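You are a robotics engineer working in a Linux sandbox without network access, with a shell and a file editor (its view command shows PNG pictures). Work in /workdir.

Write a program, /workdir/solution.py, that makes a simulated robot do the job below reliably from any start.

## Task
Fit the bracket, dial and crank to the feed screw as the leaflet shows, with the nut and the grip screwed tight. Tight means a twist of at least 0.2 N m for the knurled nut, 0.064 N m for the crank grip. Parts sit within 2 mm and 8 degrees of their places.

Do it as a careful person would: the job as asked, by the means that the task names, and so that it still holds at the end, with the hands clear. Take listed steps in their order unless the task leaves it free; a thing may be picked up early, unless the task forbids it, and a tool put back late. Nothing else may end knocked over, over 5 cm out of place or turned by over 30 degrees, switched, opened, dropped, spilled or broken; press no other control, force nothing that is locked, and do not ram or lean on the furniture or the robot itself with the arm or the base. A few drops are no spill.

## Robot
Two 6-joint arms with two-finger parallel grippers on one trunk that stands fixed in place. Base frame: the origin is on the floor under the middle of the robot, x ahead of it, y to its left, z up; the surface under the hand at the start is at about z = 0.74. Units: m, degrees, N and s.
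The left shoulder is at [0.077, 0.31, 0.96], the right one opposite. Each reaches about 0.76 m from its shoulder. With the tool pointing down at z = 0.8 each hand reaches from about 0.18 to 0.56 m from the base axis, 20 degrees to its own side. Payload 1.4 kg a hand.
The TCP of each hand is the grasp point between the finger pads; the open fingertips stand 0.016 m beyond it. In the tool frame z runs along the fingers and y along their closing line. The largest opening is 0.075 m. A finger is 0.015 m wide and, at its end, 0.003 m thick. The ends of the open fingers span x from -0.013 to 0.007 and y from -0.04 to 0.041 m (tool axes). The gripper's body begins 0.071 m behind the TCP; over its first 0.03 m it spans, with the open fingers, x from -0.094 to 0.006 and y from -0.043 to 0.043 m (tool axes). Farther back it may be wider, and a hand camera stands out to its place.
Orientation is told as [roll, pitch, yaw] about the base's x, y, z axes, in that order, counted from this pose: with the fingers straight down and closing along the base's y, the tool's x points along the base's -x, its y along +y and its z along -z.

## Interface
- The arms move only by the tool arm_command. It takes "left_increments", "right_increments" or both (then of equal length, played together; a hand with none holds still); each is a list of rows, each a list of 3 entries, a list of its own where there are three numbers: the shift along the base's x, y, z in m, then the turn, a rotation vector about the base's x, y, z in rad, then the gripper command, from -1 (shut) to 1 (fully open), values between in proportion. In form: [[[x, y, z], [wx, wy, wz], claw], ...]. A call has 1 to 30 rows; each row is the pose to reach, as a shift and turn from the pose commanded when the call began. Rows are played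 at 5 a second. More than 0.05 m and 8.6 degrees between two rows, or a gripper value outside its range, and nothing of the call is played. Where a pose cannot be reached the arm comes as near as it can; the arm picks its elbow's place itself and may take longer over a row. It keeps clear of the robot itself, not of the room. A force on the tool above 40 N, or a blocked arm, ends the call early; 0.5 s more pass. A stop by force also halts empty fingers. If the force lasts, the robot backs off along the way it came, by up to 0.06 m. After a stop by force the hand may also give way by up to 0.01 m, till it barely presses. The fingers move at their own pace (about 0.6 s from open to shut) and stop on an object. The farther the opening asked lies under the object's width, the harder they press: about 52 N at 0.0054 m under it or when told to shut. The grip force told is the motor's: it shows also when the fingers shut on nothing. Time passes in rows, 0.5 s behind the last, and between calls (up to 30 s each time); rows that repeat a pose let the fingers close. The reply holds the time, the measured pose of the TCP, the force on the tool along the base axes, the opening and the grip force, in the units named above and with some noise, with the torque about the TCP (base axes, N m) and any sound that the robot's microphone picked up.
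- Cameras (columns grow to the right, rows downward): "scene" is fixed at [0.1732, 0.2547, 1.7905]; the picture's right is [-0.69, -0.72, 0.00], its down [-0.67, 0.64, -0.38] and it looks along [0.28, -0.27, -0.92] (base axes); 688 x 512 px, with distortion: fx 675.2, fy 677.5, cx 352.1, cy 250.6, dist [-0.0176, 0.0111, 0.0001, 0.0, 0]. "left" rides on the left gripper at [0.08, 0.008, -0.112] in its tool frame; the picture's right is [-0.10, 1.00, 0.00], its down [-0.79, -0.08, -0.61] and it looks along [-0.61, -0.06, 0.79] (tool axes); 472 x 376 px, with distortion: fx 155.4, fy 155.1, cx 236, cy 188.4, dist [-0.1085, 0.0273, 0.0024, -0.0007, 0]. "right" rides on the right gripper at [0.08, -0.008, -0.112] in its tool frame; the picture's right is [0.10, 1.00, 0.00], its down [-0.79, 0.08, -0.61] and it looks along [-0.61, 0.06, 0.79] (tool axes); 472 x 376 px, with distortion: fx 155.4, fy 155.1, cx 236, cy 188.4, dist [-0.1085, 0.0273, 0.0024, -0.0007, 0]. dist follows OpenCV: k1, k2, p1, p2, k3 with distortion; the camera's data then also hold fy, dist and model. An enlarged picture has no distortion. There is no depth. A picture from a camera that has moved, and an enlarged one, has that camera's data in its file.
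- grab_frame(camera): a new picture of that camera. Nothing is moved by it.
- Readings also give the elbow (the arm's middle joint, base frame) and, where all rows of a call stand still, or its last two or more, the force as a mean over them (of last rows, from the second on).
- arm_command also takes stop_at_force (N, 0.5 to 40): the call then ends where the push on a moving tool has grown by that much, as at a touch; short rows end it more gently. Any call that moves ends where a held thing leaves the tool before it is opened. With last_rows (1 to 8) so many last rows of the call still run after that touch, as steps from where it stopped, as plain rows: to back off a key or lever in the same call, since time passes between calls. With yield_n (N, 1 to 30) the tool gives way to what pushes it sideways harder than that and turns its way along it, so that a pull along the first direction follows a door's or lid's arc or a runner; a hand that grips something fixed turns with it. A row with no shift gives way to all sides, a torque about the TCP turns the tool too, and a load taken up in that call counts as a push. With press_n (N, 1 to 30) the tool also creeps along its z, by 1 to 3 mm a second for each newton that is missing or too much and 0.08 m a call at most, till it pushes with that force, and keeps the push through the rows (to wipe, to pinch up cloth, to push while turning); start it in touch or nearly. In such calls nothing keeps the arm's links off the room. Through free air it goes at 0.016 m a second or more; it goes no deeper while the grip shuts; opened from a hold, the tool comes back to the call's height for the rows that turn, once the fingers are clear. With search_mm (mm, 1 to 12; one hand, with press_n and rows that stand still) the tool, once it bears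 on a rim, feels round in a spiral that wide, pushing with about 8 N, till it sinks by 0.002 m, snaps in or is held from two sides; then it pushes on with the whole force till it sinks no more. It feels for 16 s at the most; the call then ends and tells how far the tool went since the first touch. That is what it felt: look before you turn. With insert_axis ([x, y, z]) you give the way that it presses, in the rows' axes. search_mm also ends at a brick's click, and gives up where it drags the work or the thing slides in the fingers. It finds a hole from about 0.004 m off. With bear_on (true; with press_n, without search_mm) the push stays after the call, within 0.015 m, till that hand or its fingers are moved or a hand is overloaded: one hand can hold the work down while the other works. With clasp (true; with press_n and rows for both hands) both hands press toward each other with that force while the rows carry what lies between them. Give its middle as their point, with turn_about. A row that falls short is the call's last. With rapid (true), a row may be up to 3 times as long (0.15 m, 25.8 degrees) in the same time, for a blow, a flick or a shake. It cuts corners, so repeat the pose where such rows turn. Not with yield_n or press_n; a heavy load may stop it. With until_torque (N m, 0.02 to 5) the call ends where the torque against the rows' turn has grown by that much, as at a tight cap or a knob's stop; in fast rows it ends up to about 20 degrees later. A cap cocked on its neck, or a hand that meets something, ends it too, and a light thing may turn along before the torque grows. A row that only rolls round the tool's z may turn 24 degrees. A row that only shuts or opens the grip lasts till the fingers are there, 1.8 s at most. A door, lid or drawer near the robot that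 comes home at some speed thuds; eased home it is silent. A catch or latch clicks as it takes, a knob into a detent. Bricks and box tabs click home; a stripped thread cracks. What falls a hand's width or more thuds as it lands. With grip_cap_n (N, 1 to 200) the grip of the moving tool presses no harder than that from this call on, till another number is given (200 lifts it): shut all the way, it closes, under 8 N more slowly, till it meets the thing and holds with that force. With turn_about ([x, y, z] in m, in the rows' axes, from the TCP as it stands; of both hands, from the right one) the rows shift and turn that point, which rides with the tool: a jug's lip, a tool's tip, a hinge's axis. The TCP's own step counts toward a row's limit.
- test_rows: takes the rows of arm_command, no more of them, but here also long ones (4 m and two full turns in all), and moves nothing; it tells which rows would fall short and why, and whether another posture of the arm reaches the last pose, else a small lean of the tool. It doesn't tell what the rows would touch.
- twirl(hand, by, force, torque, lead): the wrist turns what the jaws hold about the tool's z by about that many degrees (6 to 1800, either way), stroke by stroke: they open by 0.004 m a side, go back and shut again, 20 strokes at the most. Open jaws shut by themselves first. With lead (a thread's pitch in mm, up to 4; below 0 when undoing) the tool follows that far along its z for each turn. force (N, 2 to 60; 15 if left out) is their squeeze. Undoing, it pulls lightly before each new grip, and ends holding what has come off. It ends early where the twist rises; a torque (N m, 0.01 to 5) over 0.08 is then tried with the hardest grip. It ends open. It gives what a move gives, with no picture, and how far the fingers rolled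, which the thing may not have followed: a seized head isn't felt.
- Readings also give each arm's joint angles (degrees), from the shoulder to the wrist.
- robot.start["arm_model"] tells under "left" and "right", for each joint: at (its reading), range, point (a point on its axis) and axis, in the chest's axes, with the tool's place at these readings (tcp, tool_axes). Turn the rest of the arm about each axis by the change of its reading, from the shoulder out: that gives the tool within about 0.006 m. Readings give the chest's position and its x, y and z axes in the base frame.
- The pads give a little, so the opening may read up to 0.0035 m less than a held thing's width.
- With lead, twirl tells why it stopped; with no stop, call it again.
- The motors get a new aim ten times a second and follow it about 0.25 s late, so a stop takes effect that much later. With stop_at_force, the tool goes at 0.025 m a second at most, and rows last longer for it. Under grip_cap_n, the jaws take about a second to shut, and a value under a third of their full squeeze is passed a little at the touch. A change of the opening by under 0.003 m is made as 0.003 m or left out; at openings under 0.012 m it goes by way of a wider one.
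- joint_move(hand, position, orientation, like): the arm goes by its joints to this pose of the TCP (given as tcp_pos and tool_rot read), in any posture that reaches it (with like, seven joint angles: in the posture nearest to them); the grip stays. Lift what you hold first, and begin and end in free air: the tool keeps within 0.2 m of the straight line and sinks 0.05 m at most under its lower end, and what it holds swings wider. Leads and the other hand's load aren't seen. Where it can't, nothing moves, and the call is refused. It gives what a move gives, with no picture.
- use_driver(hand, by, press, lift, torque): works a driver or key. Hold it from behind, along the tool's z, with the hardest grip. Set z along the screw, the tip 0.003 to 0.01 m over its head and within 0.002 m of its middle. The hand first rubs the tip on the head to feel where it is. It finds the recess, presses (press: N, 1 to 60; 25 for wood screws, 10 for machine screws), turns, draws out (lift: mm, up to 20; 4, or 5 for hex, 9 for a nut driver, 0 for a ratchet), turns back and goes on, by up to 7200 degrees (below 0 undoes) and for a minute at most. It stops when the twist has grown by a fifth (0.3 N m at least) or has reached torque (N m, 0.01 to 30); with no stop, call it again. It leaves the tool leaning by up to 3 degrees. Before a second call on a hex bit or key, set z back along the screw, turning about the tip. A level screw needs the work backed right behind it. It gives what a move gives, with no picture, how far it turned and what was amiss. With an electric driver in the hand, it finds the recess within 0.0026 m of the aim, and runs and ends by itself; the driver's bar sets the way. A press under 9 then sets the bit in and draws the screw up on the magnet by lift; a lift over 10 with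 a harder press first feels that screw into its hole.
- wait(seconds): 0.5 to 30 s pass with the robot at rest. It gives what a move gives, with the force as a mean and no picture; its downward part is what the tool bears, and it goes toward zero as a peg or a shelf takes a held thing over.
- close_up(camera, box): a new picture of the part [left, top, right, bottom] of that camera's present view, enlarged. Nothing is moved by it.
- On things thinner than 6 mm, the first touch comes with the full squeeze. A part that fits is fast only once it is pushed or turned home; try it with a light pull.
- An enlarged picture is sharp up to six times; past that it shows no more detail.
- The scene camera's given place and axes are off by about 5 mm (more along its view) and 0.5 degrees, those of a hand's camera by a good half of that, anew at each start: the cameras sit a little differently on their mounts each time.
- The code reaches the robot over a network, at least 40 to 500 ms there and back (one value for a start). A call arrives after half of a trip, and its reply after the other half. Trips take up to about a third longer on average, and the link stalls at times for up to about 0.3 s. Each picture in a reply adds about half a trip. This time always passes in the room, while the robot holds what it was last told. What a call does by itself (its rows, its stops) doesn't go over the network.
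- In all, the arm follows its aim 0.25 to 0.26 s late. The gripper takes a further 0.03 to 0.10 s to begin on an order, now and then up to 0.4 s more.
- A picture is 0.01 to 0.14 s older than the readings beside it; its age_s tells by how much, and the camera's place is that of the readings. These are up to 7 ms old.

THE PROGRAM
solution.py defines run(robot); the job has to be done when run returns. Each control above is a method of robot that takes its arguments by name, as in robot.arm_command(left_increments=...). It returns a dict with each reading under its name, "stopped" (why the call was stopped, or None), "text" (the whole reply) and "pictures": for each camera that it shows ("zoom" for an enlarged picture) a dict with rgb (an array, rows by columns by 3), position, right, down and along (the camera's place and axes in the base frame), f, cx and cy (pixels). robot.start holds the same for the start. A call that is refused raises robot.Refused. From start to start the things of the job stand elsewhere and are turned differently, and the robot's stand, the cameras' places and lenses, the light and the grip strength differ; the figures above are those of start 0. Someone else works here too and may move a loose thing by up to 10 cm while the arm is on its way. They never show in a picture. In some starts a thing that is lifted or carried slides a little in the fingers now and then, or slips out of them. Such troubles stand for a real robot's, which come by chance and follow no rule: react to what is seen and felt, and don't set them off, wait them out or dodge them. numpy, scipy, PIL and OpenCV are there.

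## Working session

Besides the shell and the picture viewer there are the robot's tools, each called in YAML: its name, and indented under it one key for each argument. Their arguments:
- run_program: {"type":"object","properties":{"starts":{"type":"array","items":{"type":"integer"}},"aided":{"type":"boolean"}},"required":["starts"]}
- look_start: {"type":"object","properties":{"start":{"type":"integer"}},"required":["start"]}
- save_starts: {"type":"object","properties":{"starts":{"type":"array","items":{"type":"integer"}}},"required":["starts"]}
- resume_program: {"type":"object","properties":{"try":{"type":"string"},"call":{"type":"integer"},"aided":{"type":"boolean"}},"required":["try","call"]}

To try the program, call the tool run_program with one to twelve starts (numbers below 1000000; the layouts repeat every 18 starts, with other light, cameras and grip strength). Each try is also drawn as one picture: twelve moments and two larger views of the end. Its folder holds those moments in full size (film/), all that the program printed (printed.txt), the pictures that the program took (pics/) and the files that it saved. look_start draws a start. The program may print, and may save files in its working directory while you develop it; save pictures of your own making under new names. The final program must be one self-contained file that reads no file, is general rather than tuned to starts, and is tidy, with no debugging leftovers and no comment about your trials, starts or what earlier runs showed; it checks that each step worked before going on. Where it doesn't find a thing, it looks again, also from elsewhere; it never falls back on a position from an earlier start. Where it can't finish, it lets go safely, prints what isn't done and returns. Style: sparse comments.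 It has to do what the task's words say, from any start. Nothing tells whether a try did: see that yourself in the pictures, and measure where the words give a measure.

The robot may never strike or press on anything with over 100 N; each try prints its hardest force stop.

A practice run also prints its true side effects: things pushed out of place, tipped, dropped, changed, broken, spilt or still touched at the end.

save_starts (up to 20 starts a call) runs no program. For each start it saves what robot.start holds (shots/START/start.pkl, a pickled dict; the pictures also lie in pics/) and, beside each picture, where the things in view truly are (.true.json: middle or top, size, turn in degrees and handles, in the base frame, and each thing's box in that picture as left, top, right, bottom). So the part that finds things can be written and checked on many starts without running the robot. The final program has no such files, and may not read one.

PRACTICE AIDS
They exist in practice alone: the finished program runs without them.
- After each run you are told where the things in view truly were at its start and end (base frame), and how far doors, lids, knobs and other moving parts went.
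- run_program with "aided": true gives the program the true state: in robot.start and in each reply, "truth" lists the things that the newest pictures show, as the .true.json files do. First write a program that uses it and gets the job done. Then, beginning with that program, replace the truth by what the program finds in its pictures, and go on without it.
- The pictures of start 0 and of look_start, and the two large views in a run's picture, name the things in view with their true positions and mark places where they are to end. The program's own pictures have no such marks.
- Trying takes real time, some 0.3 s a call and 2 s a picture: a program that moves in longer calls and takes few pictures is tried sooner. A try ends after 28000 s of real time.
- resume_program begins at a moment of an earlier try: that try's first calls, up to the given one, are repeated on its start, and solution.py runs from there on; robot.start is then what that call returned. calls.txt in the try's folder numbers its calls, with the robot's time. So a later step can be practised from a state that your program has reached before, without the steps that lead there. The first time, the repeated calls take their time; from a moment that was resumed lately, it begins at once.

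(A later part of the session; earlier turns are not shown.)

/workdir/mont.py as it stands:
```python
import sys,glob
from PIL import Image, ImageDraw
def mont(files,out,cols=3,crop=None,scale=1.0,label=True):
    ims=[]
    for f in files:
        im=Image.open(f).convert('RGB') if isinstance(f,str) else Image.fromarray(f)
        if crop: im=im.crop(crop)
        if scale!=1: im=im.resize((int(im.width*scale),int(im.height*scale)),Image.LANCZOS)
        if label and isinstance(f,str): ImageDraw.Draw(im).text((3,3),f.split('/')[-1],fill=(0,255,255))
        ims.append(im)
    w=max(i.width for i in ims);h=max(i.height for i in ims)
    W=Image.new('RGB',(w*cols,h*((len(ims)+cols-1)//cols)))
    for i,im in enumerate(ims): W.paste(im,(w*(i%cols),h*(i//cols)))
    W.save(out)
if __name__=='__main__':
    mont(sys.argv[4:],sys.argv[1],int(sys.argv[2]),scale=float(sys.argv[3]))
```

run_program:
  starts: [120,128,133,140]
  aided: true

```text
start 120: the program ran to its end; ended at 974 s after 703 calls; force stops 0; side effects: none; picture: runs/063_start120/film.png
truly, at the start (base frame, m): thrust race middle [0.365, 0.075, 0.766], turned -90.0 degrees; thrust race middle [0.365, 0.135, 0.766], turned -90.0 degrees; screw bracket middle [0.537, 0.079, 0.765], turned -177.0 degrees; dial hub middle [0.405, 0.285, 0.768], turned -80.0 degrees; graduated dial middle [0.375, 0.215, 0.764], turned -90.0 degrees; fibre washer middle [0.365, -0.145, 0.764], turned -90.0 degrees; crank arm middle [0.48, -0.198, 0.768], turned -90.0 degrees; black washer middle [0.365, -0.21, 0.764], turned -90.0 degrees; knurled nut middle [0.307, 0.02, 0.762], turned -23.0 degrees; crank grip middle [0.48, -0.305, 0.788], turned -90.0 degrees; feed screw middle [0.48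, -0.035, 0.845], turned -90.0 degrees; feed screw board middle [0.445, -0.035, 0.758], turned -90.0 degrees
truly, at the end (base frame, m): screw bracket middle [0.48, -0.035, 0.866], turned 90.0 degrees; dial hub middle [0.48, -0.035, 0.894], turned -119.0 degrees; graduated dial middle [0.375, 0.215, 0.764], turned -90.0 degrees; fibre washer middle [0.365, -0.145, 0.764], turned -90.0 degrees; crank arm middle [0.48, -0.198, 0.768], turned -90.0 degrees; black washer middle [0.365, -0.21, 0.764], turned -90.0 degrees; knurled nut middle [0.307, 0.02, 0.763], turned -23.0 degrees; crank grip middle [0.48, -0.305, 0.788], turned -90.0 degrees
Stopped: the dial isn't where it was. Not fitted: dial, fibre washer, crank, black washer, nut, grip

start 128: the program ran to its end; ended at 1868 s after 1062 calls; force stops 0; side effects: none; picture: runs/063_start128/film.png
truly, at the start (base frame, m): thrust race middle [0.415, 0.075, 0.766], turned -90.0 degrees; thrust race middle [0.415, 0.135, 0.766], turned -90.0 degrees; screw bracket middle [0.375, 0.254, 0.765], turned 32.0 degrees; dial hub middle [0.488, 0.185, 0.768], turned -90.0 degrees; graduated dial middle [0.512, 0.283, 0.764], turned -72.0 degrees; fibre washer middle [0.415, -0.145, 0.764], turned -90.0 degrees; crank arm middle [0.53, -0.198, 0.768], turned -90.0 degrees; black washer middle [0.415, -0.21, 0.764], turned -90.0 degrees; knurled nut middle [0.575, -0.221, 0.763], turned -163.0 degrees; crank grip middle [0.53, -0.305, 0.788], turned -90.0 degrees
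truly, at the end (base frame, m): thrust race middle [0.53, -0.035, 0.851], turned -100.0 degrees; thrust race middle [0.53, -0.035, 0.876], turned -112.0 degrees; screw bracket middle [0.53, -0.035, 0.866], turned 90.0 degrees; dial hub middle [0.53, -0.035, 0.894], turned -122.0 degrees; graduated dial middle [0.53, -0.035, 0.893], turned -114.0 degrees; fibre washer middle [0.53, -0.034, 0.904], turned -81.0 degrees; crank arm middle [0.53, -0.048, 0.913], turned -91.0 degrees; black washer middle [0.53, -0.035, 0.921], turned -73.0 degrees; knurled nut middle [0.53, -0.035, 0.93], turned 139.0 degrees; crank grip middle [0.529, -0.079, 0.938], turned -16.0 degrees

start 133: the program ran to its end; ended at 863 s after 610 calls; force stops 0; side effects: none; picture: runs/063_start133/film.png
truly, at the start (base frame, m): thrust race middle [0.415, 0.075, 0.766], turned -90.0 degrees; thrust race middle [0.415, 0.135, 0.766], turned -90.0 degrees; screw bracket middle [0.547, 0.067, 0.765], turned -43.0 degrees; dial hub middle [0.526, 0.275, 0.768], turned 115.0 degrees; graduated dial middle [0.425, 0.215, 0.764], turned -90.0 degrees; fibre washer middle [0.415, -0.145, 0.764], turned -90.0 degrees; crank arm middle [0.53, -0.199, 0.768], turned -90.0 degrees; black washer middle [0.415, -0.21, 0.764], turned -90.0 degrees; knurled nut middle [0.419, 0.003, 0.763], turned -35.0 degrees; crank grip middle [0.53, -0.305, 0.788], turned -90.0 degrees
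truly, at the end (base frame, m): thrust race middle [0.53, -0.035, 0.851], turned -110.0 degrees; screw bracket middle [0.53, -0.036, 0.866], turned -91.0 degrees; dial hub middle [0.53, -0.035, 0.894], turned 75.0 degrees; graduated dial middle [0.425, 0.215, 0.764], turned -90.0 degrees; fibre washer middle [0.415, -0.145, 0.764], turned -90.0 degrees; crank arm middle [0.53, -0.199, 0.768], turned -90.0 degrees; black washer middle [0.415, -0.21, 0.764], turned -90.0 degrees; knurled nut middle [0.419, 0.003, 0.763], turned -35.0 degrees; crank grip middle [0.53, -0.305, 0.788], turned -90.0 degrees
Stopped: the dial isn't where it was. Not fitted: dial, fibre washer, crank, black washer, nut, grip

start 140: the program ran to its end; ended at 783 s after 558 calls; force stops 0; side effects: none; picture: runs/063_start140/film.png
truly, at the start (base frame, m): thrust race middle [0.365, 0.175, 0.766], turned -90.0 degrees; thrust race middle [0.365, 0.235, 0.766], turned -90.0 degrees; screw bracket middle [0.559, 0.353, 0.765], turned -46.0 degrees; dial hub middle [0.439, 0.358, 0.768], turned 146.0 degrees; graduated dial middle [0.375, 0.315, 0.764], turned -90.0 degrees; fibre washer middle [0.365, -0.045, 0.764], turned -90.0 degrees; crank arm middle [0.48, -0.099, 0.768], turned -90.0 degrees; black washer middle [0.365, -0.11, 0.764], turned -90.0 degrees; knurled nut middle [0.421, -0.114, 0.763], turned 117.0 degrees; crank grip middle [0.48, -0.205, 0.788], turned -90.0 degrees; feed screw middle [0.48, 0.065, 0.845], turned -90.0 degrees; feed screw board middle [0.445, 0.065, 0.758], turned -90.0 degrees
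truly, at the end (base frame, m): thrust race middle [0.48, 0.065, 0.851], turned -112.0 degrees; screw bracket middle [0.48, 0.065, 0.866], turned -89.0 degrees; dial hub middle [0.48, 0.065, 0.894], turned 95.0 degrees; graduated dial middle [0.375, 0.315, 0.764], turned -90.0 degrees; fibre washer middle [0.365, -0.045, 0.764], turned -90.0 degrees; crank arm middle [0.48, -0.099, 0.768], turned -90.0 degrees; black washer middle [0.365, -0.11, 0.764], turned -90.0 degrees; knurled nut middle [0.421, -0.114, 0.763], turned 117.0 degrees; crank grip middle [0.48, -0.205, 0.788], turned -90.0 degrees
Stopped: the dial isn't where it was. Not fitted: dial, fibre washer, crank, black washer, nut, grip
```

```bash
cd /workdir && cat nf.sh && grep -n -A28 "CHECKPOINT p4_1 " runs/063_start120/notes.txt | grep -v glide | cut -c1-170
```

```text
grep "PLAN\|TROUBLE\|BLOCKED\|STOPPED\|SHORT\|TEXT\|strokes\|twists\|GAVE" runs/$1/notes.txt | cut -c1-${2:-150}
403:18s CHECKPOINT p4_1 call 279 t 369.1
404-19s PLAN dial  right 9.898 pitch 45.0 60.0
405-19s travel left [290.0 430.0 1030.0] [28.9 28.9 140.7]
406-19s travel right [376.9 211.7 809.4] [97.0 22.9 22.9]
407-19s look right 1.000 [1.4 -2.0 -1.9 -0.1 -0.1 -0.1] #100
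408-19s measure dial 0 (0.299) [-109.6 241.0 7.0] 0.001 0.000 #101
409-19s TROUBLE Lost the dial isn't where it was
410-19s    TRUE graduated dial [-105.0 250.0 9.0] foot/top [0.0 18.0] tilt 0 yaw -90.0
411-19s CHECKPOINT p4_2 call 284 t 382.4
412-19s travel right [290.0 -430.0 1030.0] [48.4 31.4 140.7]
413-19s travel left [339.6 216.3 925.0] [140.0 125.5 129.2]
414-19s look left 0.692 [-0.5 1.1 -1.5 -0.2 -0.2 -0.0] #102
415-20s measure dial 0 (0.743 0.765 0.801 0.777 0.696 0.502) [-105.6 250.5 1.1] 1.537 -0.072 #103
416-20s measure dial 180 (0.702 0.557 0.543 0.505 0.536 0.517) [-104.9 250.0 -0.0] 0.007 -180.0 #104
417-20s spot dial 0.740 0.801 1.537
418-20s   credible 0.879 True True True False
419-20s PLAN dial  right 10.3 pitch 45.0 59.9
420-21s travel left [290.0 430.0 1030.0] [127.4 124.7 140.7]
421-21s travel right [376.5 211.9 835.3] [139.3 30.8 45.7]
422-21s look right 1.000 [-1.7 0.1 -0.3 0.0 0.0 0.2] #105
423-21s measure dial 0 (0.315) [-112.2 240.0 7.0] 0.009 -0.000 #106
424-21s TROUBLE Lost the dial isn't where it was
425-21s    TRUE graduated dial [-105.0 250.0 9.0] foot/top [0.0 18.0] tilt 0 yaw -90.0
426-21s CHECKPOINT p4_3 call 295 t 410.8
427-21s travel right [290.0 -430.0 1030.0] [72.1 31.2 140.7]
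428-21s travel left [339.1 217.0 925.0] [139.9 125.1 128.5]
429-21s look left 0.669 [-0.3 0.1 -0.3 -0.1 -0.1 -0.0] #107
430-21s measure dial 0 (0.536) [-109.4 250.0 7.0] 0.002 0.000 #108
431-22s measure dial 180 (0.733 0.541 0.555 0.505 0.542 0.531) [-104.9 250.0 -0.0] 0.007 180.0 #109
```

```bash
cd /workdir && cat src/f_bench.py
```

```text
@dataclass(eq=False)
class Part:
    kind: Kind
    seat: float             # height of its foot over the board once fitted
    pose: np.ndarray = None
    home: np.ndarray = None     # where it was last picked up
    fitted: bool = False
    lost: bool = False
    tries: int = 0
    doubted: tuple = ()         # places where it seemed to be but couldn't be had

    @property
    def body(self):
        return self.kind.shape, self.pose

    @property
    def middle(self):
        return apply(self.pose, UP * self.kind.height * MM / 2)

    def corners(self, margin):
        P = apply(self.pose, self.kind.shape.edges[::7, 0])
        return np.concatenate([P + d * margin for d in np.r_[np.eye(3), -np.eye(3)]])


def entry(part):
    """The height over the board at which a part's foot meets what it goes on."""
    return 0.164 if part.kind is GRIP else 0.181


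def spread(shift, z, tilt, turn):
    return np.array([shift * MM, shift * MM, z * MM, *np.radians([tilt, tilt, turn])])


class Bench:
    """What is known of the board and the parts, and the looking and moving that keep it up to date."""

    def __init__(self, robot):
        self.robot = robot
        self.arms = [Arm(robot, "left"), Arm(robot, "right")]
        self.base = None
        self.parts = [Part(kind, seat * MM) for kind, seat in STEPS]

    @property
    def crank(self):
        return next(p for p in self.parts if p.kind is CRANK)

    def other(self, arm):
        return self.arms[arm is self.arms[0]]

    def seat(self, part, yaw=0):
        at = apply(self.base, UP * part.seat)
        if part.kind is GRIP:
            at[:2] = apply(self.crank.pose, [THROW, 0, 0])[:2]
        return frame(at, self.base[:3, :3] @ rot_z(yaw))

    def threaded(self, part, depth=0.002):
        """Whether a part is on the screw, or in the crank's hole, by that depth at least."""
        off = gap(part.pose, self.seat(part))
        return norm(off[:2]) < 0.006 and -0.006 < off[2] < entry(part) - part.seat - depth and tilt_of(part.pose) < 30

    # Seeing

    def landmarks(self):
        return [(BOARD, self.base), (SCREW, self.base)]

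    def bodies(self, but=None):
        return [p.body for p in self.parts if p.pose is not None and p is not but]

    def screens(self, part, pose):
        """What may hide a part at that pose."""
        low = bool(lowest(part.kind, pose) < BOARD_TOP + 0.003)
        return self.landmarks() + self.bodies(part) + [(RACK, self.base)] * low

    def dress(self, view, arm=None):
        if arm:
            view.T = arm.pose @ arm.mount
        view.covers = [(hand(a.opening), a.pose) for a in self.arms]
        return view

    def match_board(self, view, pivot, doubt, base):
        """The move that lays the board on the picture, its covariance and support."""
        marks, rest = [(BOARD, base), (SCREW, base)], self.bodies()
        starts = [np.eye(4)]
        if np.trace(doubt[3:, 3:]) > 0.014 ** 2:
            starts += seek(view, marks, pivot, doubt, rest, 2)
        found = []
        for start in starts:
            move, cov, support = fit([view], [(s, start @ T) for s, T in marks], pivot, 9 * doubt,
                                     [(s, start @ T) for s, T in rest], 9, spread(1.5, 1.5, 0.4, 0.4), 0.7)
            found.append((move @ start, 3 * cov + np.diag(spread(0.15, 0.15, 0.04, 0.04) ** 2), support))
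        return max(found, key=lambda f: f[2])

    def look(self, arm):
        """A picture whose board shows where the hand truly is."""
        view = self.dress(arm.picture())
        pose = arm.pose
        for wider in (0, 1):
            doubt = arm.doubt() + wider * np.diag(spread(4, 4, 1.2, 1.2) ** 2)
            move, cov, support = self.match_board(view, pose[:3, 3], doubt, self.base)
            note("look", arm.side, support, gap(inv(move) @ pose, pose), view=view, bodies=[(s, move @ T) for s, T in self.landmarks()])
            if support > 0.45:
                arm.learn(inv(move) @ pose, cov)
                break
        return self.dress(view, arm)

    def find_board(self):
        for x, y, pitch in [(0.34, 0.2, 10), (0.36, 0.14, 25), (0.3, 0.3, 5), (0.4, 0.22, 20)]:
            for arm in self.arms:
                if arm.pose[2, 3] < 1.0:
                    arm.follow([arm.above(arm.pose, 1.01 - arm.pose[2, 3])])
                arm.follow([frame([x, y * arm.sign, 1.04], hand_axes(-10 * arm.sign, pitch))], hold=2)
            views = [self.dress(arm.picture()) for arm in self.arms]
            best = 0.5, None, None
            for guess in guess_board(views, 0.25) + guess_board(views, 0.04):
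                moves, covs, supports = zip(*(self.match_board(v, a.read[:3, 3], a.doubt() + np.diag(spread(12, 0, 0, 2) ** 2), guess)
                                              for a, v in zip(self.arms, views)))
                note("board", guess[:2, 3], supports)
                if min(supports) > best[0]:
                    best = min(supports), [inv(move @ guess) @ a.read for a, move in zip(self.arms, moves)], covs
                if best[0] > 0.6:
                    break
            if best[1]:
                return self.set_board(*best[1:])
        raise Trouble("the board with the feed screw wasn't found")

    def set_board(self, tools, covs):
        """Places the board where it best agrees with both hands, whose poses against it are known."""
        read, local = (np.array([complex(*T[:2, 3]) for T in poses]) for poses in ([a.read for a in self.arms], tools))
        turn = np.angle((read[0] - read[1]) / (local[0] - local[1]))
        at = (read - local * np.exp(1j * turn)).mean()
        self.base = frame([at.real, at.imag, BOARD_TOP], rot(UP * turn))
        for arm, tool, cov in zip(self.arms, tools, covs):
            arm.learn(self.base @ tool, cov)

    def calibrate(self, arm):
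        """Finds how the camera sits on the hand, from the fingertips against the board."""
        shape = fingertips(arm.opening)
        for x, y in [(-0.09, 0.2), (-0.12, 0.14), (-0.06, 0.26)]:
            self.travel(arm, self.stance(arm, x, y * arm.sign, 0.12))
            self.look(arm)
            tips = [shape.edges[shape.edges[:, 0, 1] * side > 0, 0] for side in (1, -1)]
            views = [arm.zoom(apply(arm.pose, P[P[:, 2] > -0.005])) for P in tips]
            for v in views:
                v.T = arm.camera
            T, support = locate(views, shape, [np.eye(4)], 0.009, spread(2.5, 3.5, 0.25, 0.25))
            note("mount", arm.side, support, gap(T, np.eye(4)), view=views[0], bodies=[(shape, T)])
            if support > 0.6:
                arm.remount(inv(T) @ arm.camera)
                return
        raise Trouble(f"the {arm.side} fingertips weren't seen")

    def stance(self, arm, x, y, z):
        """The steepest pose for looking down from about this place over the board."""
        at = apply(self.base, [x, y, z])
        inward = unit((arm.chain.root - at) * [1, 1, 0])
        poses = [frame(at + inward * back, hand_axes(0, pitch))
                 for back in np.arange(0, 0.3, 0.03) for pitch in (5, 15)]
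        return poses[np.argmax(arm.room(poses) > 4)]

    def off_board(self, point):
        """How far outside the board's edge a point lies, and the way out."""
        x, y, _ = apply(inv(self.base), point)
        far, way = max([(-0.175 - x, (-1, 0)), (x - 0.105, (1, 0)), (y - 0.36, (0, 1)), (-0.36 - y, (0, -1))])
        return far, self.base[:3, :2] @ way

    def overlaps(self, part, pose, *fixtures):
        """How deep each of a part's edge points would lie in the other parts or these fixtures."""
        return -self.distances(apply(inv(self.base) @ pose, part.kind.shape.edges[::5, 0]), self.obstacles([part], fixtures))

    def measure(self, view, part, reach, turns=(0,), tilt=0):
        """A loose part's pose from an enlarged picture: flat on one of the floors, or leaning on something."""
        kind, found = part.kind, []
        middle, turn = UP * kind.height * MM / 2, 8 if kind.period or 0 < tilt < 180 else 0
        yaw = bearing(part.pose[:2, 2]) if 0 < tilt < 180 else heading_of(part.pose) if kind.period else 0
        flat = [frame(part.middle, rot_z(yaw + t) @ rot([0, np.radians(tilt), 0])) @ frame(-middle) for t in turns]

        def settled(poses, floor):
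            rays = [apply(T, middle) - view.eye for T in poses]
            return [frame(ray * (BOARD_TOP + floor * MM - lowest(kind, T)) / ray[2]) @ T for T, ray in zip(poses, rays)]

        def attempt(guesses, within, loose):
            return locate([view], kind.shape, guesses, within, loose, self.screens(part, guesses[0]))

        def try_leaning(poses, ways, leans, floor):
            poses = [nudge(T, np.r_[0, 0, 0, np.cross(UP, way) * np.radians(lean)], apply(T, middle))
                     for T, way, lean in product(poses, ways, leans)]
            rough, _ = attempt(settled(poses, floor), reach, spread(3, 3, 8, turn))
            for rise in (-2.8, -1.4, 0, 1.4, 2.8):
                T, support = attempt(settled([rough], floor + rise), 0.002, spread(3, 2, 5, turn))
                found.append((T, support - 0.05))

        for floor in (-15, 0) if tilt else (-15, 0, 5.5 if kind is GRIP else 7):
            guesses = settled(flat, floor)
            far = self.off_board(apply(guesses[0], middle))[0]
            if far > 0 if floor < 0 else far < 0.006:
                T, support = attempt(guesses, reach, spread(8, 0.3, 2 if turn and tilt else 0.2, turn))
                spots = apply(inv(self.base) @ T, [(x * MM, 0, 0) for x, _, _ in kind.bulk]) * [1, 1, 0]
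                if tilt or (self.distances(spots, HOLDERS).min() < 0.004) == (floor > 0):
                    found.append((T, support))
                if floor == 0 and part.lost and reach > 0.012 and support < 0.8 and self.overlaps(part, T, HOLDERS, VICE).max() > -0.008:
                    try_leaning([T], [rot_z(a)[0] for a in range(0, 360, 45)], (8, 20, 31, 42), 0)
        far, way = self.off_board(part.middle)
        if reach <= 0.012 and abs(tilt_of(part.pose) - tilt) > 3:
            try_leaning([part.pose], [UP], [0], -15 * (lowest(kind, part.pose) < BOARD_TOP - 0.007))
        elif -0.012 < far < max(kind.width, kind.height) * MM + 0.01 and way[0] < 0.5:
            try_leaning(flat, [way], (10, 18, 26, 34), -15)
        T, support = max(found, key=lambda f: f[1], default=(part.pose, 0))
        if kind in FACES and support > 0.5:
            T = FACES[kind](view, T)
        note("measure", kind.name, tilt, [f[1] for f in found], apply(inv(self.base), T[:3, 3]), tilt_of(T), yaw_of(T), view=view, bodies=[(kind.shape, T)])
        return T, support

    def identify(self, view, part, fallen):
        """The pose and support of a part that may lie any way round."""
        kind = part.kind
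        turns = np.arange(0, kind.period, 15 if kind is BRACKET else 180) if kind.period else [0]
        found = [self.measure(view, part, 0.018, turns)]
        for tilt in RESTS.get(kind, ()):
            if tilt == 180 and (fallen or kind is NUT or found[0][1] < 0.7):
                found.append(self.measure(view, part, 0.018, turns, tilt))
            elif fallen and max(f[1] for f in found) < 0.8:
                found.append(self.measure(view, part, 0.018, np.arange(0, 360, 15), tilt))
        return max(found, key=lambda f: f[1])

    def hints(self, view, kind, fallen):
        """Poses at which a part may be, as (score, pose)."""
        racked, found = kind in RACKED and not fallen, []
        for score, T in scan(view, self.base, kind, 8 if racked else 4):
            aside = self.distances(apply(inv(self.base), T[:3, 3]), HOLDERS)
            if score > 0.15 and aside < 0.012 if racked else score > (0.15 if fallen else 0.25):
                found.append((score * (0.6 if kind in (GRIP, CRANK) else 1), T))
        if fallen:
            for tilt in side_tilts(kind):
                found += [(score * 0.6, T) for score, T in scan(view, self.base, kind, 3, tilt) if score > 0.15]
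            for score, point in blots(view, self.base, self.landmarks() + self.bodies()):
                ray = point - view.eye
                found.append((score * 0.5, frame(point + ray * 0.008 / ray[2] - UP * kind.height * MM / 2)))
        return found

    def spot(self, arm, fallen=False):
        """Looks for the parts whose places aren't known, from where the arm is."""
        view = self.look(arm)
        missing = {p.kind for p in self.parts if p.pose is None}
        hints = [(*hint, kind) for kind in KINDS if kind in missing for hint in self.hints(view, kind, fallen)]
        for score, T, kind in sorted(hints, key=lambda h: -h[0]):
            part = next((p for p in self.parts if p.kind is kind and p.pose is None), None)
            ray = apply(T, UP * kind.height * MM * (0.5 if fallen else 1)) - view.eye
            floor = view.eye + ray * (BOARD_TOP + MM - view.eye[2]) / ray[2]
            x = apply(inv(self.base), T[:3, 3])[0]
            if part and -0.3 < x < 0.135 and view.clear(floor[None], self.landmarks() + self.bodies())[0]:
                part.pose = T
                part.pose, support = self.identify(self.dress(arm.zoom(part.corners(0.02))), part, fallen)
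                note("spot", kind.name, score, support, tilt_of(part.pose))
                if not self.credible(view, part, support, fallen):
                    part.pose = None

    def credible(self, view, part, support, fallen):
        """Whether a find is the part, by its outline, its colour and its place."""
        kind, tilt = part.kind, tilt_of(part.pose)
        a = np.arange(24) * np.pi / 12
        face = np.c_[np.cos(a), np.sin(a), 0 * a] * np.mean(kind.face) + UP * kind.height * (0.5 if tilt > 45 else 1)
        colour = likeness(view.sample(view.project(apply(part.pose, face * MM))), board_tint(view, self.base), kind).mean()
        # A bright part that leans mirrors the room, so its colour tells nothing.
        alike = colour > (0.1 if support < 0.8 else 0.03) or fallen and 8 < tilt < 172
        placed = fallen or kind not in RACKED or tilt < 5 and part.pose[2, 3] > BOARD_TOP + 0.003
        free = not fallen or (self.overlaps(part, part.pose, VICE, LEAFLET) > 0.002).mean() < 0.15
        doubted = any(norm(part.middle - point) < 0.012 for point in part.doubted)
        note("  credible", colour, alike, placed, free, doubted)
        return support > 0.66 - 0.12 * colour * fallen and alike and placed and free and not doubted

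    def survey(self, wanted, near=None):
        """Looks from one place after another till the wanted parts are found; first round the point `near`."""
        places = [(arm, x, y * arm.sign, z)
                  for x, y, z in [(-0.11, 0.2, 0.19), (-0.13, 0.06, 0.24), (-0.05, 0.33, 0.17), (-0.2, 0.2, 0.19),
                                  (-0.02, 0.16, 0.15), (-0.15, 0.42, 0.19)] for arm in self.arms]
        if near is not None:
            x, y, _ = apply(inv(self.base), near)
            places.sort(key=lambda p: np.hypot(p[1] + 0.04 - x, p[2] - y))
            places.insert(0, (self.arms[int(near[1] < 0)], x - 0.04, y, 0.17 if abs(y) > 0.12 else 0.24))
        for arm, *place in places:
            if all(p.pose is not None for p in wanted):
                return
            self.park(self.other(arm))
            self.travel(arm, self.stance(arm, *place))
            self.spot(arm, near is not None)

    # Keeping clear

    def obstacles(self, but=(), fixtures=(GROUND, HOLDERS, VICE, LEAFLET)):
        back, rows = inv(self.base), []
        for p in self.parts:
            if p.pose is None or p in but:
                continue
            T = back @ p.pose
            if tilt_of(T) < 45:
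                rows += [(*apply(T, [x * MM, 0, 0])[:2], 0, 0, r * MM, T[2, 3],
                          apply(T, [x * MM, 0, top * MM])[2] + r * MM * norm(T[2, :2])) for x, r, top in p.kind.bulk]
            else:
                P, mid = apply(back, p.corners(0)), apply(back, p.middle)[:2]
                rows.append((*mid, 0, 0, np.linalg.norm(P[:, :2] - mid, axis=1).max(), P[:, 2].min(), P[:, 2].max()))
        rows += [(*apply(back, [x, y, 0])[:2], a, b, r, z0 - BOARD_TOP, z1 - BOARD_TOP)
                 for x, y, a, b, r, z0, z1 in TRUNK]
        return np.concatenate([rows, *fixtures])

    @staticmethod
    def distances(P, blocks):
        x, y, z = (P[..., i, None] for i in range(3))
        cx, cy, a, b, r, z0, z1 = blocks.T
        side = np.hypot(np.maximum(np.abs(x - cx) - a, 0), np.maximum(np.abs(y - cy) - b, 0)) - r
        over = np.maximum(z - z1, z0 - z)
        return (np.hypot(np.maximum(side, 0), np.maximum(over, 0)) + np.minimum(np.maximum(side, over), 0)).min(-1)

    def clearance(self, poses, balls, blocks):
        T = inv(self.base) @ np.array(poses)
        P = balls[:, :3] @ T[:, :3, :3].transpose(0, 2, 1) + T[:, None, :3, 3]
        return (self.distances(P, blocks) - balls[:, 3]).min(1)

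    def limb_clearance(self, arm, q, blocks):
        balls = arm.chain.limb(q)
        return (self.distances(apply(inv(self.base), balls[..., :3]), blocks) - balls[..., 3]).min(1)

    @staticmethod
    def apart(moving, standing):
        """The gap between each row of one arm's balls and all of the other's."""
        standing = standing.reshape(-1, 4)
        flat = moving.reshape(-1, 4)
        gaps = cdist(flat[:, :3], standing[:, :3]) - standing[:, 3] - flat[:, 3:]
        return gaps.reshape(len(moving), -1).min(1)

    def route(self, arm, goal):
        """The clearest way to a pose: its poses, and how far each keeps from the things around."""
        start, balls, other = arm.pose, hand_balls(arm.opening), self.other(arm).balls()
        if arm.load:
            points = apply(arm.held, arm.load.kind.shape.edges[::9, 0])
            balls = np.r_[balls, np.c_[points, np.full(len(points), 0.003)]]
        blocks = np.r_[self.obstacles([a.load for a in self.arms]), SPINDLE]

        def room(q):
            clear = np.minimum(self.clearance(arm.poses(q), balls, blocks), self.limb_clearance(arm, q, blocks))
            return clear, np.minimum(clear, self.apart(arm.chain.balls(q, arm.opening), other) - 0.04)

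        ends = room(arm.chain.solve(arm.readings([start, goal]))[0])[1]
        found = []
        for back, high in [(None, 0), *((b, h) for b in (0, 0.05, 0.11) for h in (0.88, 0.94, 1.0, 1.05))]:
            vias = [] if back is None else [
                nudge(T, np.r_[unit(arm.chain.root - T[:3, 3])[:2] * back, max(0, high - T[2, 3]), 0, 0, 0])
                for T in (start, goal)]
            q, spare = arm.chain.solve(arm.readings([start, *vias, goal]))
            if vias and spare[1:-1].min() < min(3, spare[0], spare[-1]) - 0.5:
                continue
            q = np.concatenate([np.linspace(a, b, int(np.abs(b - a).max() / 0.05) + 2)[1:] for a, b in zip(q, q[1:])])
            path = arm.poses(q)
            way = np.cumsum(np.linalg.norm(np.diff(np.r_[[start], path][:, :3, 3], axis=0), axis=1))
            wanted = np.minimum(0.025, np.minimum(ends[0] + 0.3 * way, ends[1] + 0.3 * (way[-1] - way)))
            clear, free = room(q)
            lack = max(0, (wanted - free).max() - 0.002)
            found.append((lack + 0.005 * way[-1], [*path[:-1], goal], clear))
            if lack == 0:
                break
        return min(found, key=lambda f: f[0])[1:]

    def travel(self, arm, goal, polite=False):
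        """Takes the hand to a pose, slowly where it passes close. The other hand makes room, unless polite."""
        other = self.other(arm)
        if arm.room([goal])[0] < -5:
            raise Trouble(f"the {arm.side} arm can't reach where it has to go")
        for _ in range(3):
            if norm(gap(goal, arm.pose) * [1, 1, 1, 0.1, 0.1, 0.1]) < 0.008:
                return
            path, clear = self.route(arm, goal)
            if not polite and self.apart(arm.balls(path), other.balls()).min() < 0.075:
                self.park(other)
                path, clear = self.route(arm, goal)
            note("travel", arm.side, goal[:3, 3], clear[[0, clear.argmin(), -1]])
            if clear.min() < min(clear[0], 0) - 0.002:
                raise Trouble(f"the {arm.side} arm has no clear way")
            pace = np.clip(0.25 + clear / 0.05, 0.3, 1)
            stopped = arm.follow(path, 0.03 * pace, 0.11 * pace, hold=2)
            if not stopped or norm(gap(goal, arm.pose)[:3]) < 0.012:
                return
            if "other arm" not in stopped or polite:
                break
            self.park(other)
        raise Trouble(f"the {arm.side} arm was stopped on its way: {stopped}")

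    def park(self, arm):
        self.travel(arm, frame([0.29, 0.43 * arm.sign, 1.03], hand_axes(10 * arm.sign, 15)), polite=True)
```

```bash
cd /workdir && for s in 120 133 140 128; do echo == $s; grep "measure dial\|spot dial\|read_scale\|scale" runs/063_start$s/notes.txt | head -8 | cut -c1-150; done; cat src/e_scan.py | sed -n 1,135p | grep -n -A32 "def read_scale"; grep -n -i "dial" src/c_parts.py
```

```text
== 120
3s measure dial 0 (0.607) [-108.2 248.1 7.0] 0.002 -0.000 #6
3s measure dial 180 (0.688) [-105.1 249.8 0.0] 0.002 180.0 #7
3s spot dial 0.959 0.688 0.002
19s measure dial 0 (0.299) [-109.6 241.0 7.0] 0.001 0.000 #101
20s measure dial 0 (0.743 0.765 0.801 0.777 0.696 0.502) [-105.6 250.5 1.1] 1.537 -0.072 #103
20s measure dial 180 (0.702 0.557 0.543 0.505 0.536 0.517) [-104.9 250.0 -0.0] 0.007 -180.0 #104
20s spot dial 0.740 0.801 1.537
21s measure dial 0 (0.315) [-112.2 240.0 7.0] 0.009 -0.000 #106
== 133
3s measure dial 0 (0.598) [-108.2 248.4 7.0] 0.002 0.000 #6
3s measure dial 180 (0.682) [-105.1 250.2 0.0] 0.002 180.0 #7
3s spot dial 0.980 0.682 0.002
18s measure dial 0 (0.326) [-118.0 252.1 7.0] 0.004 -0.000 #108
19s measure dial 0 (0.554) [-109.5 250.2 7.0] 0.002 -0.000 #110
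19s measure dial 180 (0.736 0.573 0.527 0.563 0.539 0.533) [-105.0 250.3 -0.0] 0.010 -180.0 #111
20s measure dial 90 (0.305 0.345 0.342 0.377 0.393 0.370) [-98.3 252.0 22.3] 59.2 179.6 #112
20s spot dial 0.722 0.736 0.010
== 140
3s measure dial 0 (0.584) [-108.4 248.1 7.0] 0.001 0.000 #6
3s measure dial 180 (0.654) [-105.4 250.1 0.0] 0.002 -180.0 #7
3s spot dial 0.966 0.654 0.002
3s measure dial 0 (0.313) [163.5 148.5 -15.0] 0.001 0.000 #14
3s measure dial 180 (0.275) [143.6 159.2 3.0] 180.0 60.2 #15
3s spot dial 0.349 0.313 0.001
4s measure dial 0 (0.287) [150.2 103.6 -15.0] 0.001 0.000 #16
4s measure dial 180 (0.260) [150.3 103.5 3.0] 180.0 -134.5 #17
== 128
3s measure dial 0 (0.896) [-18.1 318.1 0.0] 0.002 0.000 #10
3s spot dial 0.342 0.896 0.002
18s measure dial 0 (0.903) [-18.8 318.9 0.0] 0.040 0.000 #99
78:def read_scale(view, pose):
79-    """The dial's pose with the right face up: its ticks, some 50 to the turn, run along the lower edge."""
80-    a = np.radians(bearing(apply(inv(pose), view.eye)) + np.arange(-60, 60, 0.4))
81-
82-    def ticks(z):
83-        rim = np.c_[24.8 * np.cos(a), 24.8 * np.sin(a), 0 * a + z] * MM
84-        light = np.log(view.sample(view.project(apply(pose, rim))).mean(1) + 8)
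85-        return np.abs(np.exp(1j * np.outer([48, 49, 50], a)) @ ((light - light.mean()) * np.hanning(len(a)))).max()
86-
87-    return pose @ overturned(DIAL) if ticks(15.8) > ticks(2.2) + 2.3 else pose
88-
89-
90-def read_boss(view, pose):
91-    """The nut's pose with the right face up: one face is smooth, the other has a boss."""
92-    eye = apply(inv(pose), view.eye)
93-    top = eye[2] > 9 * MM
94-    level = 15 if top else 3
95-    slant = (eye[2] - level * MM) / norm(eye) * (1 if top else -1)
96-    a, r = np.radians(bearing(eye) + np.arange(-70, 71, 4))[:, None], np.arange(5.7, 10.5, 0.3)
97-    face = np.stack(np.broadcast_arrays(r * np.cos(a), r * np.sin(a), level), -1) * MM
98-    light = np.log(view.sample(view.project(apply(pose, face))).mean(2) + 8)
99-    step = np.median(np.abs(light[:, 3:] - light[:, :-3]).max(1))
100-    note("boss", top, slant, step)
101-    wrong = slant > 0.25 and step > 0.13 if top else slant > 0.1 and step < 0.08
102-    return pose @ raised(overturned(NUT), 3 * MM) if wrong else pose
103-
104-
105-FACES = {DIAL: read_scale, NUT: read_boss}
106-
107-
108-def guess_board(views, warmth, step=0.008):
109-    """The places within reach where a board-sized patch, light and at least this warm in colour, stands out most."""
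110-    xs, ys = np.arange(0, 1.0, step), np.arange(-0.9, 0.9, step)
137:DIAL = Kind("dial", Shape().lathe([(11.5, 1), (12.4, 0), (24.1, 0), (25.1, 1), (25.1, 17), (24.1, 18), (11.6, 18), (11.6, 3)]),
148:KINDS = [RACE, BRACKET, HUB, DIAL, FIBRE, CRANK, WASHER, NUT, GRIP]
149:STEPS = [(RACE, 92), (BRACKET, 101), (RACE, 117), (HUB, 126), (DIAL, 130), (FIBRE, 148), (CRANK, 152), (WASHER, 164),
154:RESTS = {NUT: (180, 90), GRIP: (88,), HUB: (180, 110), RACE: (90,), DIAL: (180, 90), BRACKET: (180,)}
```

```bash
cd /workdir && d=runs/063_start120/dbg; grep -n "measure dial" runs/063_start120/notes.txt | head -3; python mont.py m.png 3 0.6 $d/101.jpg $d/103.jpg $d/104.jpg $d/0$(grep "measure dial" runs/063_start120/notes.txt | head -1 | sed 's/.*#//' | awk '{printf "%02d",$1}').jpg $d/106.jpg $d/108.jpg
```

```text
11:3s measure dial 0 (0.607) [-108.2 248.1 7.0] 0.002 -0.000 #6
12:3s measure dial 180 (0.688) [-105.1 249.8 0.0] 0.002 180.0 #7
408:19s measure dial 0 (0.299) [-109.6 241.0 7.0] 0.001 0.000 #101
```

View /workdir/m.png

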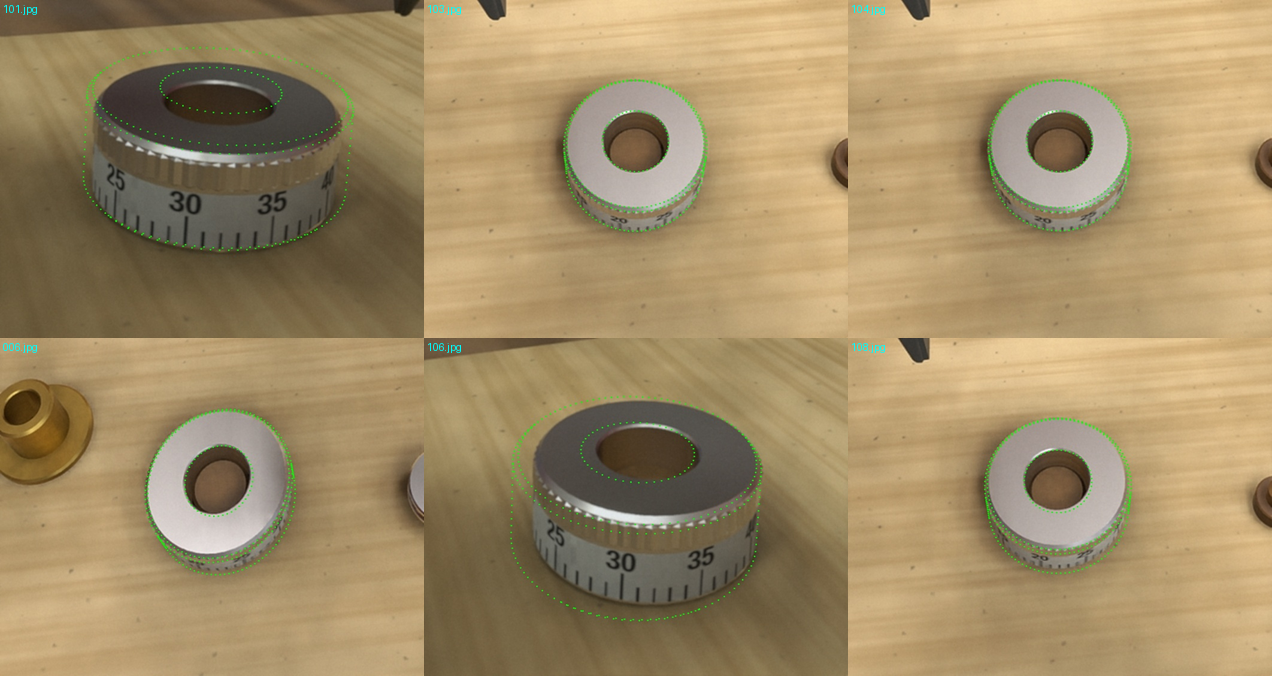

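```bash
cd /workdir && sed -n 60,184p src/c_parts.py
```

```text
        s.block([(x, side * (opening / 2 + y), z) for x, y, z in
                 [(8, -1, 16.5), (-6, -1, 16.5), (8, 3.5, 16.5), (-6, 3.5, 16.5),
                  (8, -1, -34), (-55, -1, -34), (8, 18, -34), (-55, 10, -34)]])
        s.block([(x, side * (opening / 2 + y), z) for x, y, z in
                 [(8, -1, -34), (-55, -1, -34), (8, 18, -34), (-55, 10, -34)]
                 + [(x, y, z) for x in (9, -96) for y in (-1, 28) for z in (-46, -62)]])
    s.block([(x, y, z) for x in (10, -97) for y in (-50, 50) for z in (-55, -88)])
    return s.block([(x, y, z) for x in (-13, -80) for y in (-34, 34) for z in (-88, -240)])


@lru_cache(None)
def fingertips(opening):
    """The fingers' outline as their own camera sees it."""
    s = Shape(1)
    for side in (1, -1):
        points = [(x, side * (opening / 2 + y), z) for x, y, z in
                  [(7, 13.45, -28), (7, 6.94, -12.41), (7, 2.29, 13.5), (7, 1.79, 14.4), (7, 1.15, 14.4), (5, 0, 16),
                   (-4.77, 0, 16), (-15.19, 0, 5), (-25.29, 0, -10), (-32.07, 0, -25)]]
            s.line(a, b, UP, -UP)
    return s


@lru_cache(None)
def hand_balls(opening):
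    """Balls (x, y, z, radius with some room) that fill a hand."""
    balls = [(-45, 0, z, 38) for z in (-100, -130, -165, -200)] + [(87, 0, -119, 21)]
    balls += [(x, 0, -118, 10) for x in (0, 20, 40, 60)]
    balls += [(x, y, -71, 18) for x in (-4, -30, -56, -82) for y in (-34, -11, 11, 34)]
    for side in (1, -1):
        balls += [(x, side * (opening / 2 + y), z, r) for x, y, z, r in
                  [(4.5, 2, 13.5, 2.5), (-3, 2, 13, 3), (3, 3, 4, 5), (-9, 2, 4, 5), (1, 5, -8, 8), (-17, 3, -8, 8),
                   (0, 8, -23, 10), (-28, 4, -23, 10), (-2, 15, -44, 14), (-40, 14, -44, 14), (-78, 14, -52, 16)]]
    return np.array(balls) * MM


@dataclass(frozen=True, eq=False)
class Kind:
    """A sort of part. Lengths in mm, from the middle of its foot."""
    name: str
    shape: Shape
    height: float
    width: float            # between the fingers
    hold: float             # how high the fingers' lowest corner goes
    bulk: tuple             # upright cylinders that hold it: x, radius, top
    face: tuple             # inner and outer radius of its top
    colour: tuple           # red and blue over green, and brightness: logs, against the board's
    period: float = 0       # the turn after which it looks the same; 0 where it is round
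    flange: float = 0       # between the fingers when it is upside down, where that is much more


@dataclass(frozen=True)
class Thread:
    lead: float
    tight: float            # the twist asked for, N m
    squeeze: float          # N


# What stands fixed: middle, half sides, corner radius, foot and top, from the screw's foot (the trunk: from the floor).
HOLDERS = np.array([(0, -270, 14, 14, 0, 0, 14), (0, -145, 20, 4, 0, 0, 7), (0, -185, 20, 4, 0, 0, 7),
                    (-115, 110, 0, 0, 9, 0, 16), (-115, 170, 0, 0, 9, 0, 16), (-105, 250, 0, 0, 11, 0, 10),
                    (-5, 250, 0, 0, 6, 0, 12), (-115, -110, 0, 0, 13, 0, 11), (-115, -175, 0, 0, 7, 0, 11),
                    (-115, -240, 0, 0, 4, 0, 10)]) * MM
LEAFLET = np.array([(front + 60, 0, 60, 300, 0, -900, top)
                    for front, top in [(145, 10), (156, 45), (172, 95), (196, 165), (228, 255)]]) * MM
GROUND = np.array([(0, 0, 900, 900, 0, -900, -15), (-35, 0, 140, 360, 0, -900, 0)]) * MM
VICE = np.array([(0, 0, 27, 33, 0, 0, 26)]) * MM
SPINDLE = np.array([(0, 0, 0, 0, 13, 0, 92), (0, 0, 0, 0, 7, 0, 181)]) * MM
TRUNK = np.array([(0, 0, 185, 395, 0, 815, 872), (60, 300, 0, 0, 55, 860, 1000), (60, -300, 0, 0, 55, 860, 1000)]) * MM

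THROW = 44.3 * MM
BOARD, SCREW, RACK = board(), screw(), rack()
RACE = Kind("thrust race", washer(13, 9, 6.6, 0.5), 9, 26, 3, ((0, 13, 9),), (7, 12), (-0.08, 0.26, -0.07))
BRACKET = Kind("bracket", bracket(), 20, 44, 10.7, ((0, 23, 20), (27, 13, 8), (-27, 13, 8)), (15, 21), (-0.1, 0.13, 0.14), 180)
HUB = Kind("hub", Shape().lathe([(6.35, 0), (19, 0), (19, 3.1), (18.2, 3.9), (11, 3.9), (11, 25), (10, 26), (6.35, 26),
                                 (6.35, 0)]), 26, 22, 9, ((0, 19, 4), (0, 11, 26)), (7, 10), (0.08, -0.28, -0.45),
           flange=38)
DIAL = Kind("dial", Shape().lathe([(11.5, 1), (12.4, 0), (24.1, 0), (25.1, 1), (25.1, 17), (24.1, 18), (11.6, 18), (11.6, 3)]),
            18, 50.4, 4, ((0, 25.2, 18),), (13, 24), (-0.08, 0.26, -0.07))
FIBRE = Kind("fibre washer", washer(17.1, 4, 11.5, 0.65), 4, 34.2, -1, ((0, 17, 4),), (12, 16.5), (0.48, 0.05, -0.52))
CRANK = Kind("crank", crank(), 12, 22, -2.5, ((-13, 12.3, 12), (6, 12, 12), (25, 11, 12), (44, 9, 12)), (6, 11),
             (-0.06, 0.26, -0.11), 360)
WASHER = Kind("black washer", washer(11, 4, 4.3, 0.7), 4, 22, -1.5, ((0, 11, 4),), (5, 10), (-0.04, 0.17, -0.9))
NUT = Kind("nut", Shape(1.2).lathe([(4.2, 0), (6.9, 0), (6.9, 3), (12.2, 3), (13.3, 4.5), (13.3, 13.5), (12.2, 15), (4.7, 15),
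                                    (4.7, 0)], hidden=(2,)), 15, 26, 4, ((0, 13.3, 15),), (5.5, 12), (0.08, -0.33, -0.33))
GRIP = Kind("grip", Shape(1).lathe([(0, 0), (1.6, 0), (2.7, 1), (2.7, 10), (6.5, 10), (6.5, 14), (6, 14), (8.1, 20.7), (8.9, 38.2),
                                    (8.5, 51.7), (6, 56.7), (0, 58)], hidden=(2, 3, 6, 7, 8, 9)),
            58, 17.6, 24, ((0, 9, 58),), (0, 7), (-0.02, 0.11, -1.03))
KINDS = [RACE, BRACKET, HUB, DIAL, FIBRE, CRANK, WASHER, NUT, GRIP]
STEPS = [(RACE, 92), (BRACKET, 101), (RACE, 117), (HUB, 126), (DIAL, 130), (FIBRE, 148), (CRANK, 152), (WASHER, 164),
         (NUT, 168), (GRIP, 154)]
RACKED = {RACE, FIBRE, CRANK, WASHER, GRIP}
THREADS = {NUT: Thread(1.25 * MM, 0.2, 200), GRIP: Thread(1.0 * MM, 0.064, 25)}
# The tilts at which a part can lie and has another outline than upright.
RESTS = {NUT: (180, 90), GRIP: (88,), HUB: (180, 110), RACE: (90,), DIAL: (180, 90), BRACKET: (180,)}
BOARD_TOP = 0.755
FINGER_CORNER = np.array([6.3, 0, 15.4]) * MM
PAD = np.array([1, 0, 10]) * MM


def lowest(kind, pose):
    return apply(pose, kind.shape.edges[:, 0])[:, 2].min()


def overturned(kind):
    return frame(UP * kind.height * MM, rot([np.pi, 0, 0]))


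def side_tilts(kind):
    return [tilt for tilt in RESTS.get(kind, ()) if tilt < 180]


def stable_tilts(kind):
    """The tilts at which a part can be left on the board, the best first."""
    return side_tilts(kind) if kind is GRIP else [0, *side_tilts(kind), 180]


def nearest_rest(kind, pose):
    return min((0, 180, *RESTS.get(kind, ())), key=lambda t: abs(t - tilt_of(pose)))


def resting(kind, point, yaw, tilt):
    """A part on the floor at that point, its top tilted toward the heading yaw."""
    R = rot_z(yaw) @ rot([0, np.radians(tilt), 0])
    return frame(point - np.r_[R[:2, 2] * kind.height * MM / 2, lowest(kind, frame(R=R))], R)
```

```bash
cd /workdir && grep -n -B2 -A22 "def measure" src_v6/f_bench.py | cut -c1-160; grep -n "HOLDERS" src_v6/*.py | cut -c1-200
```

```text
171-        return far, self.base[:3, :2] @ way
172-
173:    def measure(self, view, part, reach, turns=(0,), tilt=0):
174-        """A loose part's pose from an enlarged picture: on one of the floors, or leaning on the board's edge."""
175-        kind, others = part.kind, self.landmarks() + self.bodies(part)
176-        middle, ray = UP * kind.height * MM / 2, part.middle - view.eye
177-        turn, radius = 8 if kind.period or 0 < tilt < 180 else 0, kind.width / 2 * MM
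178-        yaw = bearing(part.pose[:2, 2]) if 0 < tilt < 180 else heading_of(part.pose) if kind.period else 0
179-
180-        def along(z, lean=None):
181-            poses = [resting(kind, UP * (BOARD_TOP + z * MM), yaw + t, tilt) for t in turns]
182-            mid = apply(poses[0], middle)
183-            at = view.eye + ray * (mid[2] - view.eye[2]) / ray[2]
184-            return [nudge(T, np.r_[at - mid, np.zeros(3) if lean is None else lean], mid) for T in poses]
185-
186-        found = []
187-        for z in (-15, 0) if tilt else (-15, 0, 5.5 if kind is GRIP else 7):
188-            guesses = along(z)
189-            far = self.off_board(apply(guesses[0], middle))[0]
190-            if far > 0 if z < 0 else far < 0.006:
191-                T, support = locate([view], kind.shape, guesses, reach, spread(8, 0.3, 2 if turn and tilt else 0.2, turn), others)
192-                spots = apply(inv(self.base) @ T, [(x * MM, 0, 0) for x, _, _ in kind.bulk]) * [1, 1, 0]
193-                aside = self.distances(spots, self.HOLDERS).min()
194-                if tilt or (aside < 0.004) == (z > 0):
195-                    found.append((T, support))
src_v6/f_bench.py:39:    HOLDERS = np.array([(0, -270, 14, 14, 0, 0, 14), (0, -145, 20, 4, 0, 0, 7), (0, -185, 20, 4, 0, 0, 7),
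src_v6/f_bench.py:43:    FIXTURES = np.r_[HOLDERS, np.array([(0, 0, 900, 900, 0, -900, -15), (-35, 0, 140, 360, 0, -900, 0),
src_v6/f_bench.py:193:                aside = self.distances(spots, self.HOLDERS).min()
src_v6/f_bench.py:231:                aside = self.distances(apply(inv(self.base), T[:3, 3]), self.HOLDERS)
```

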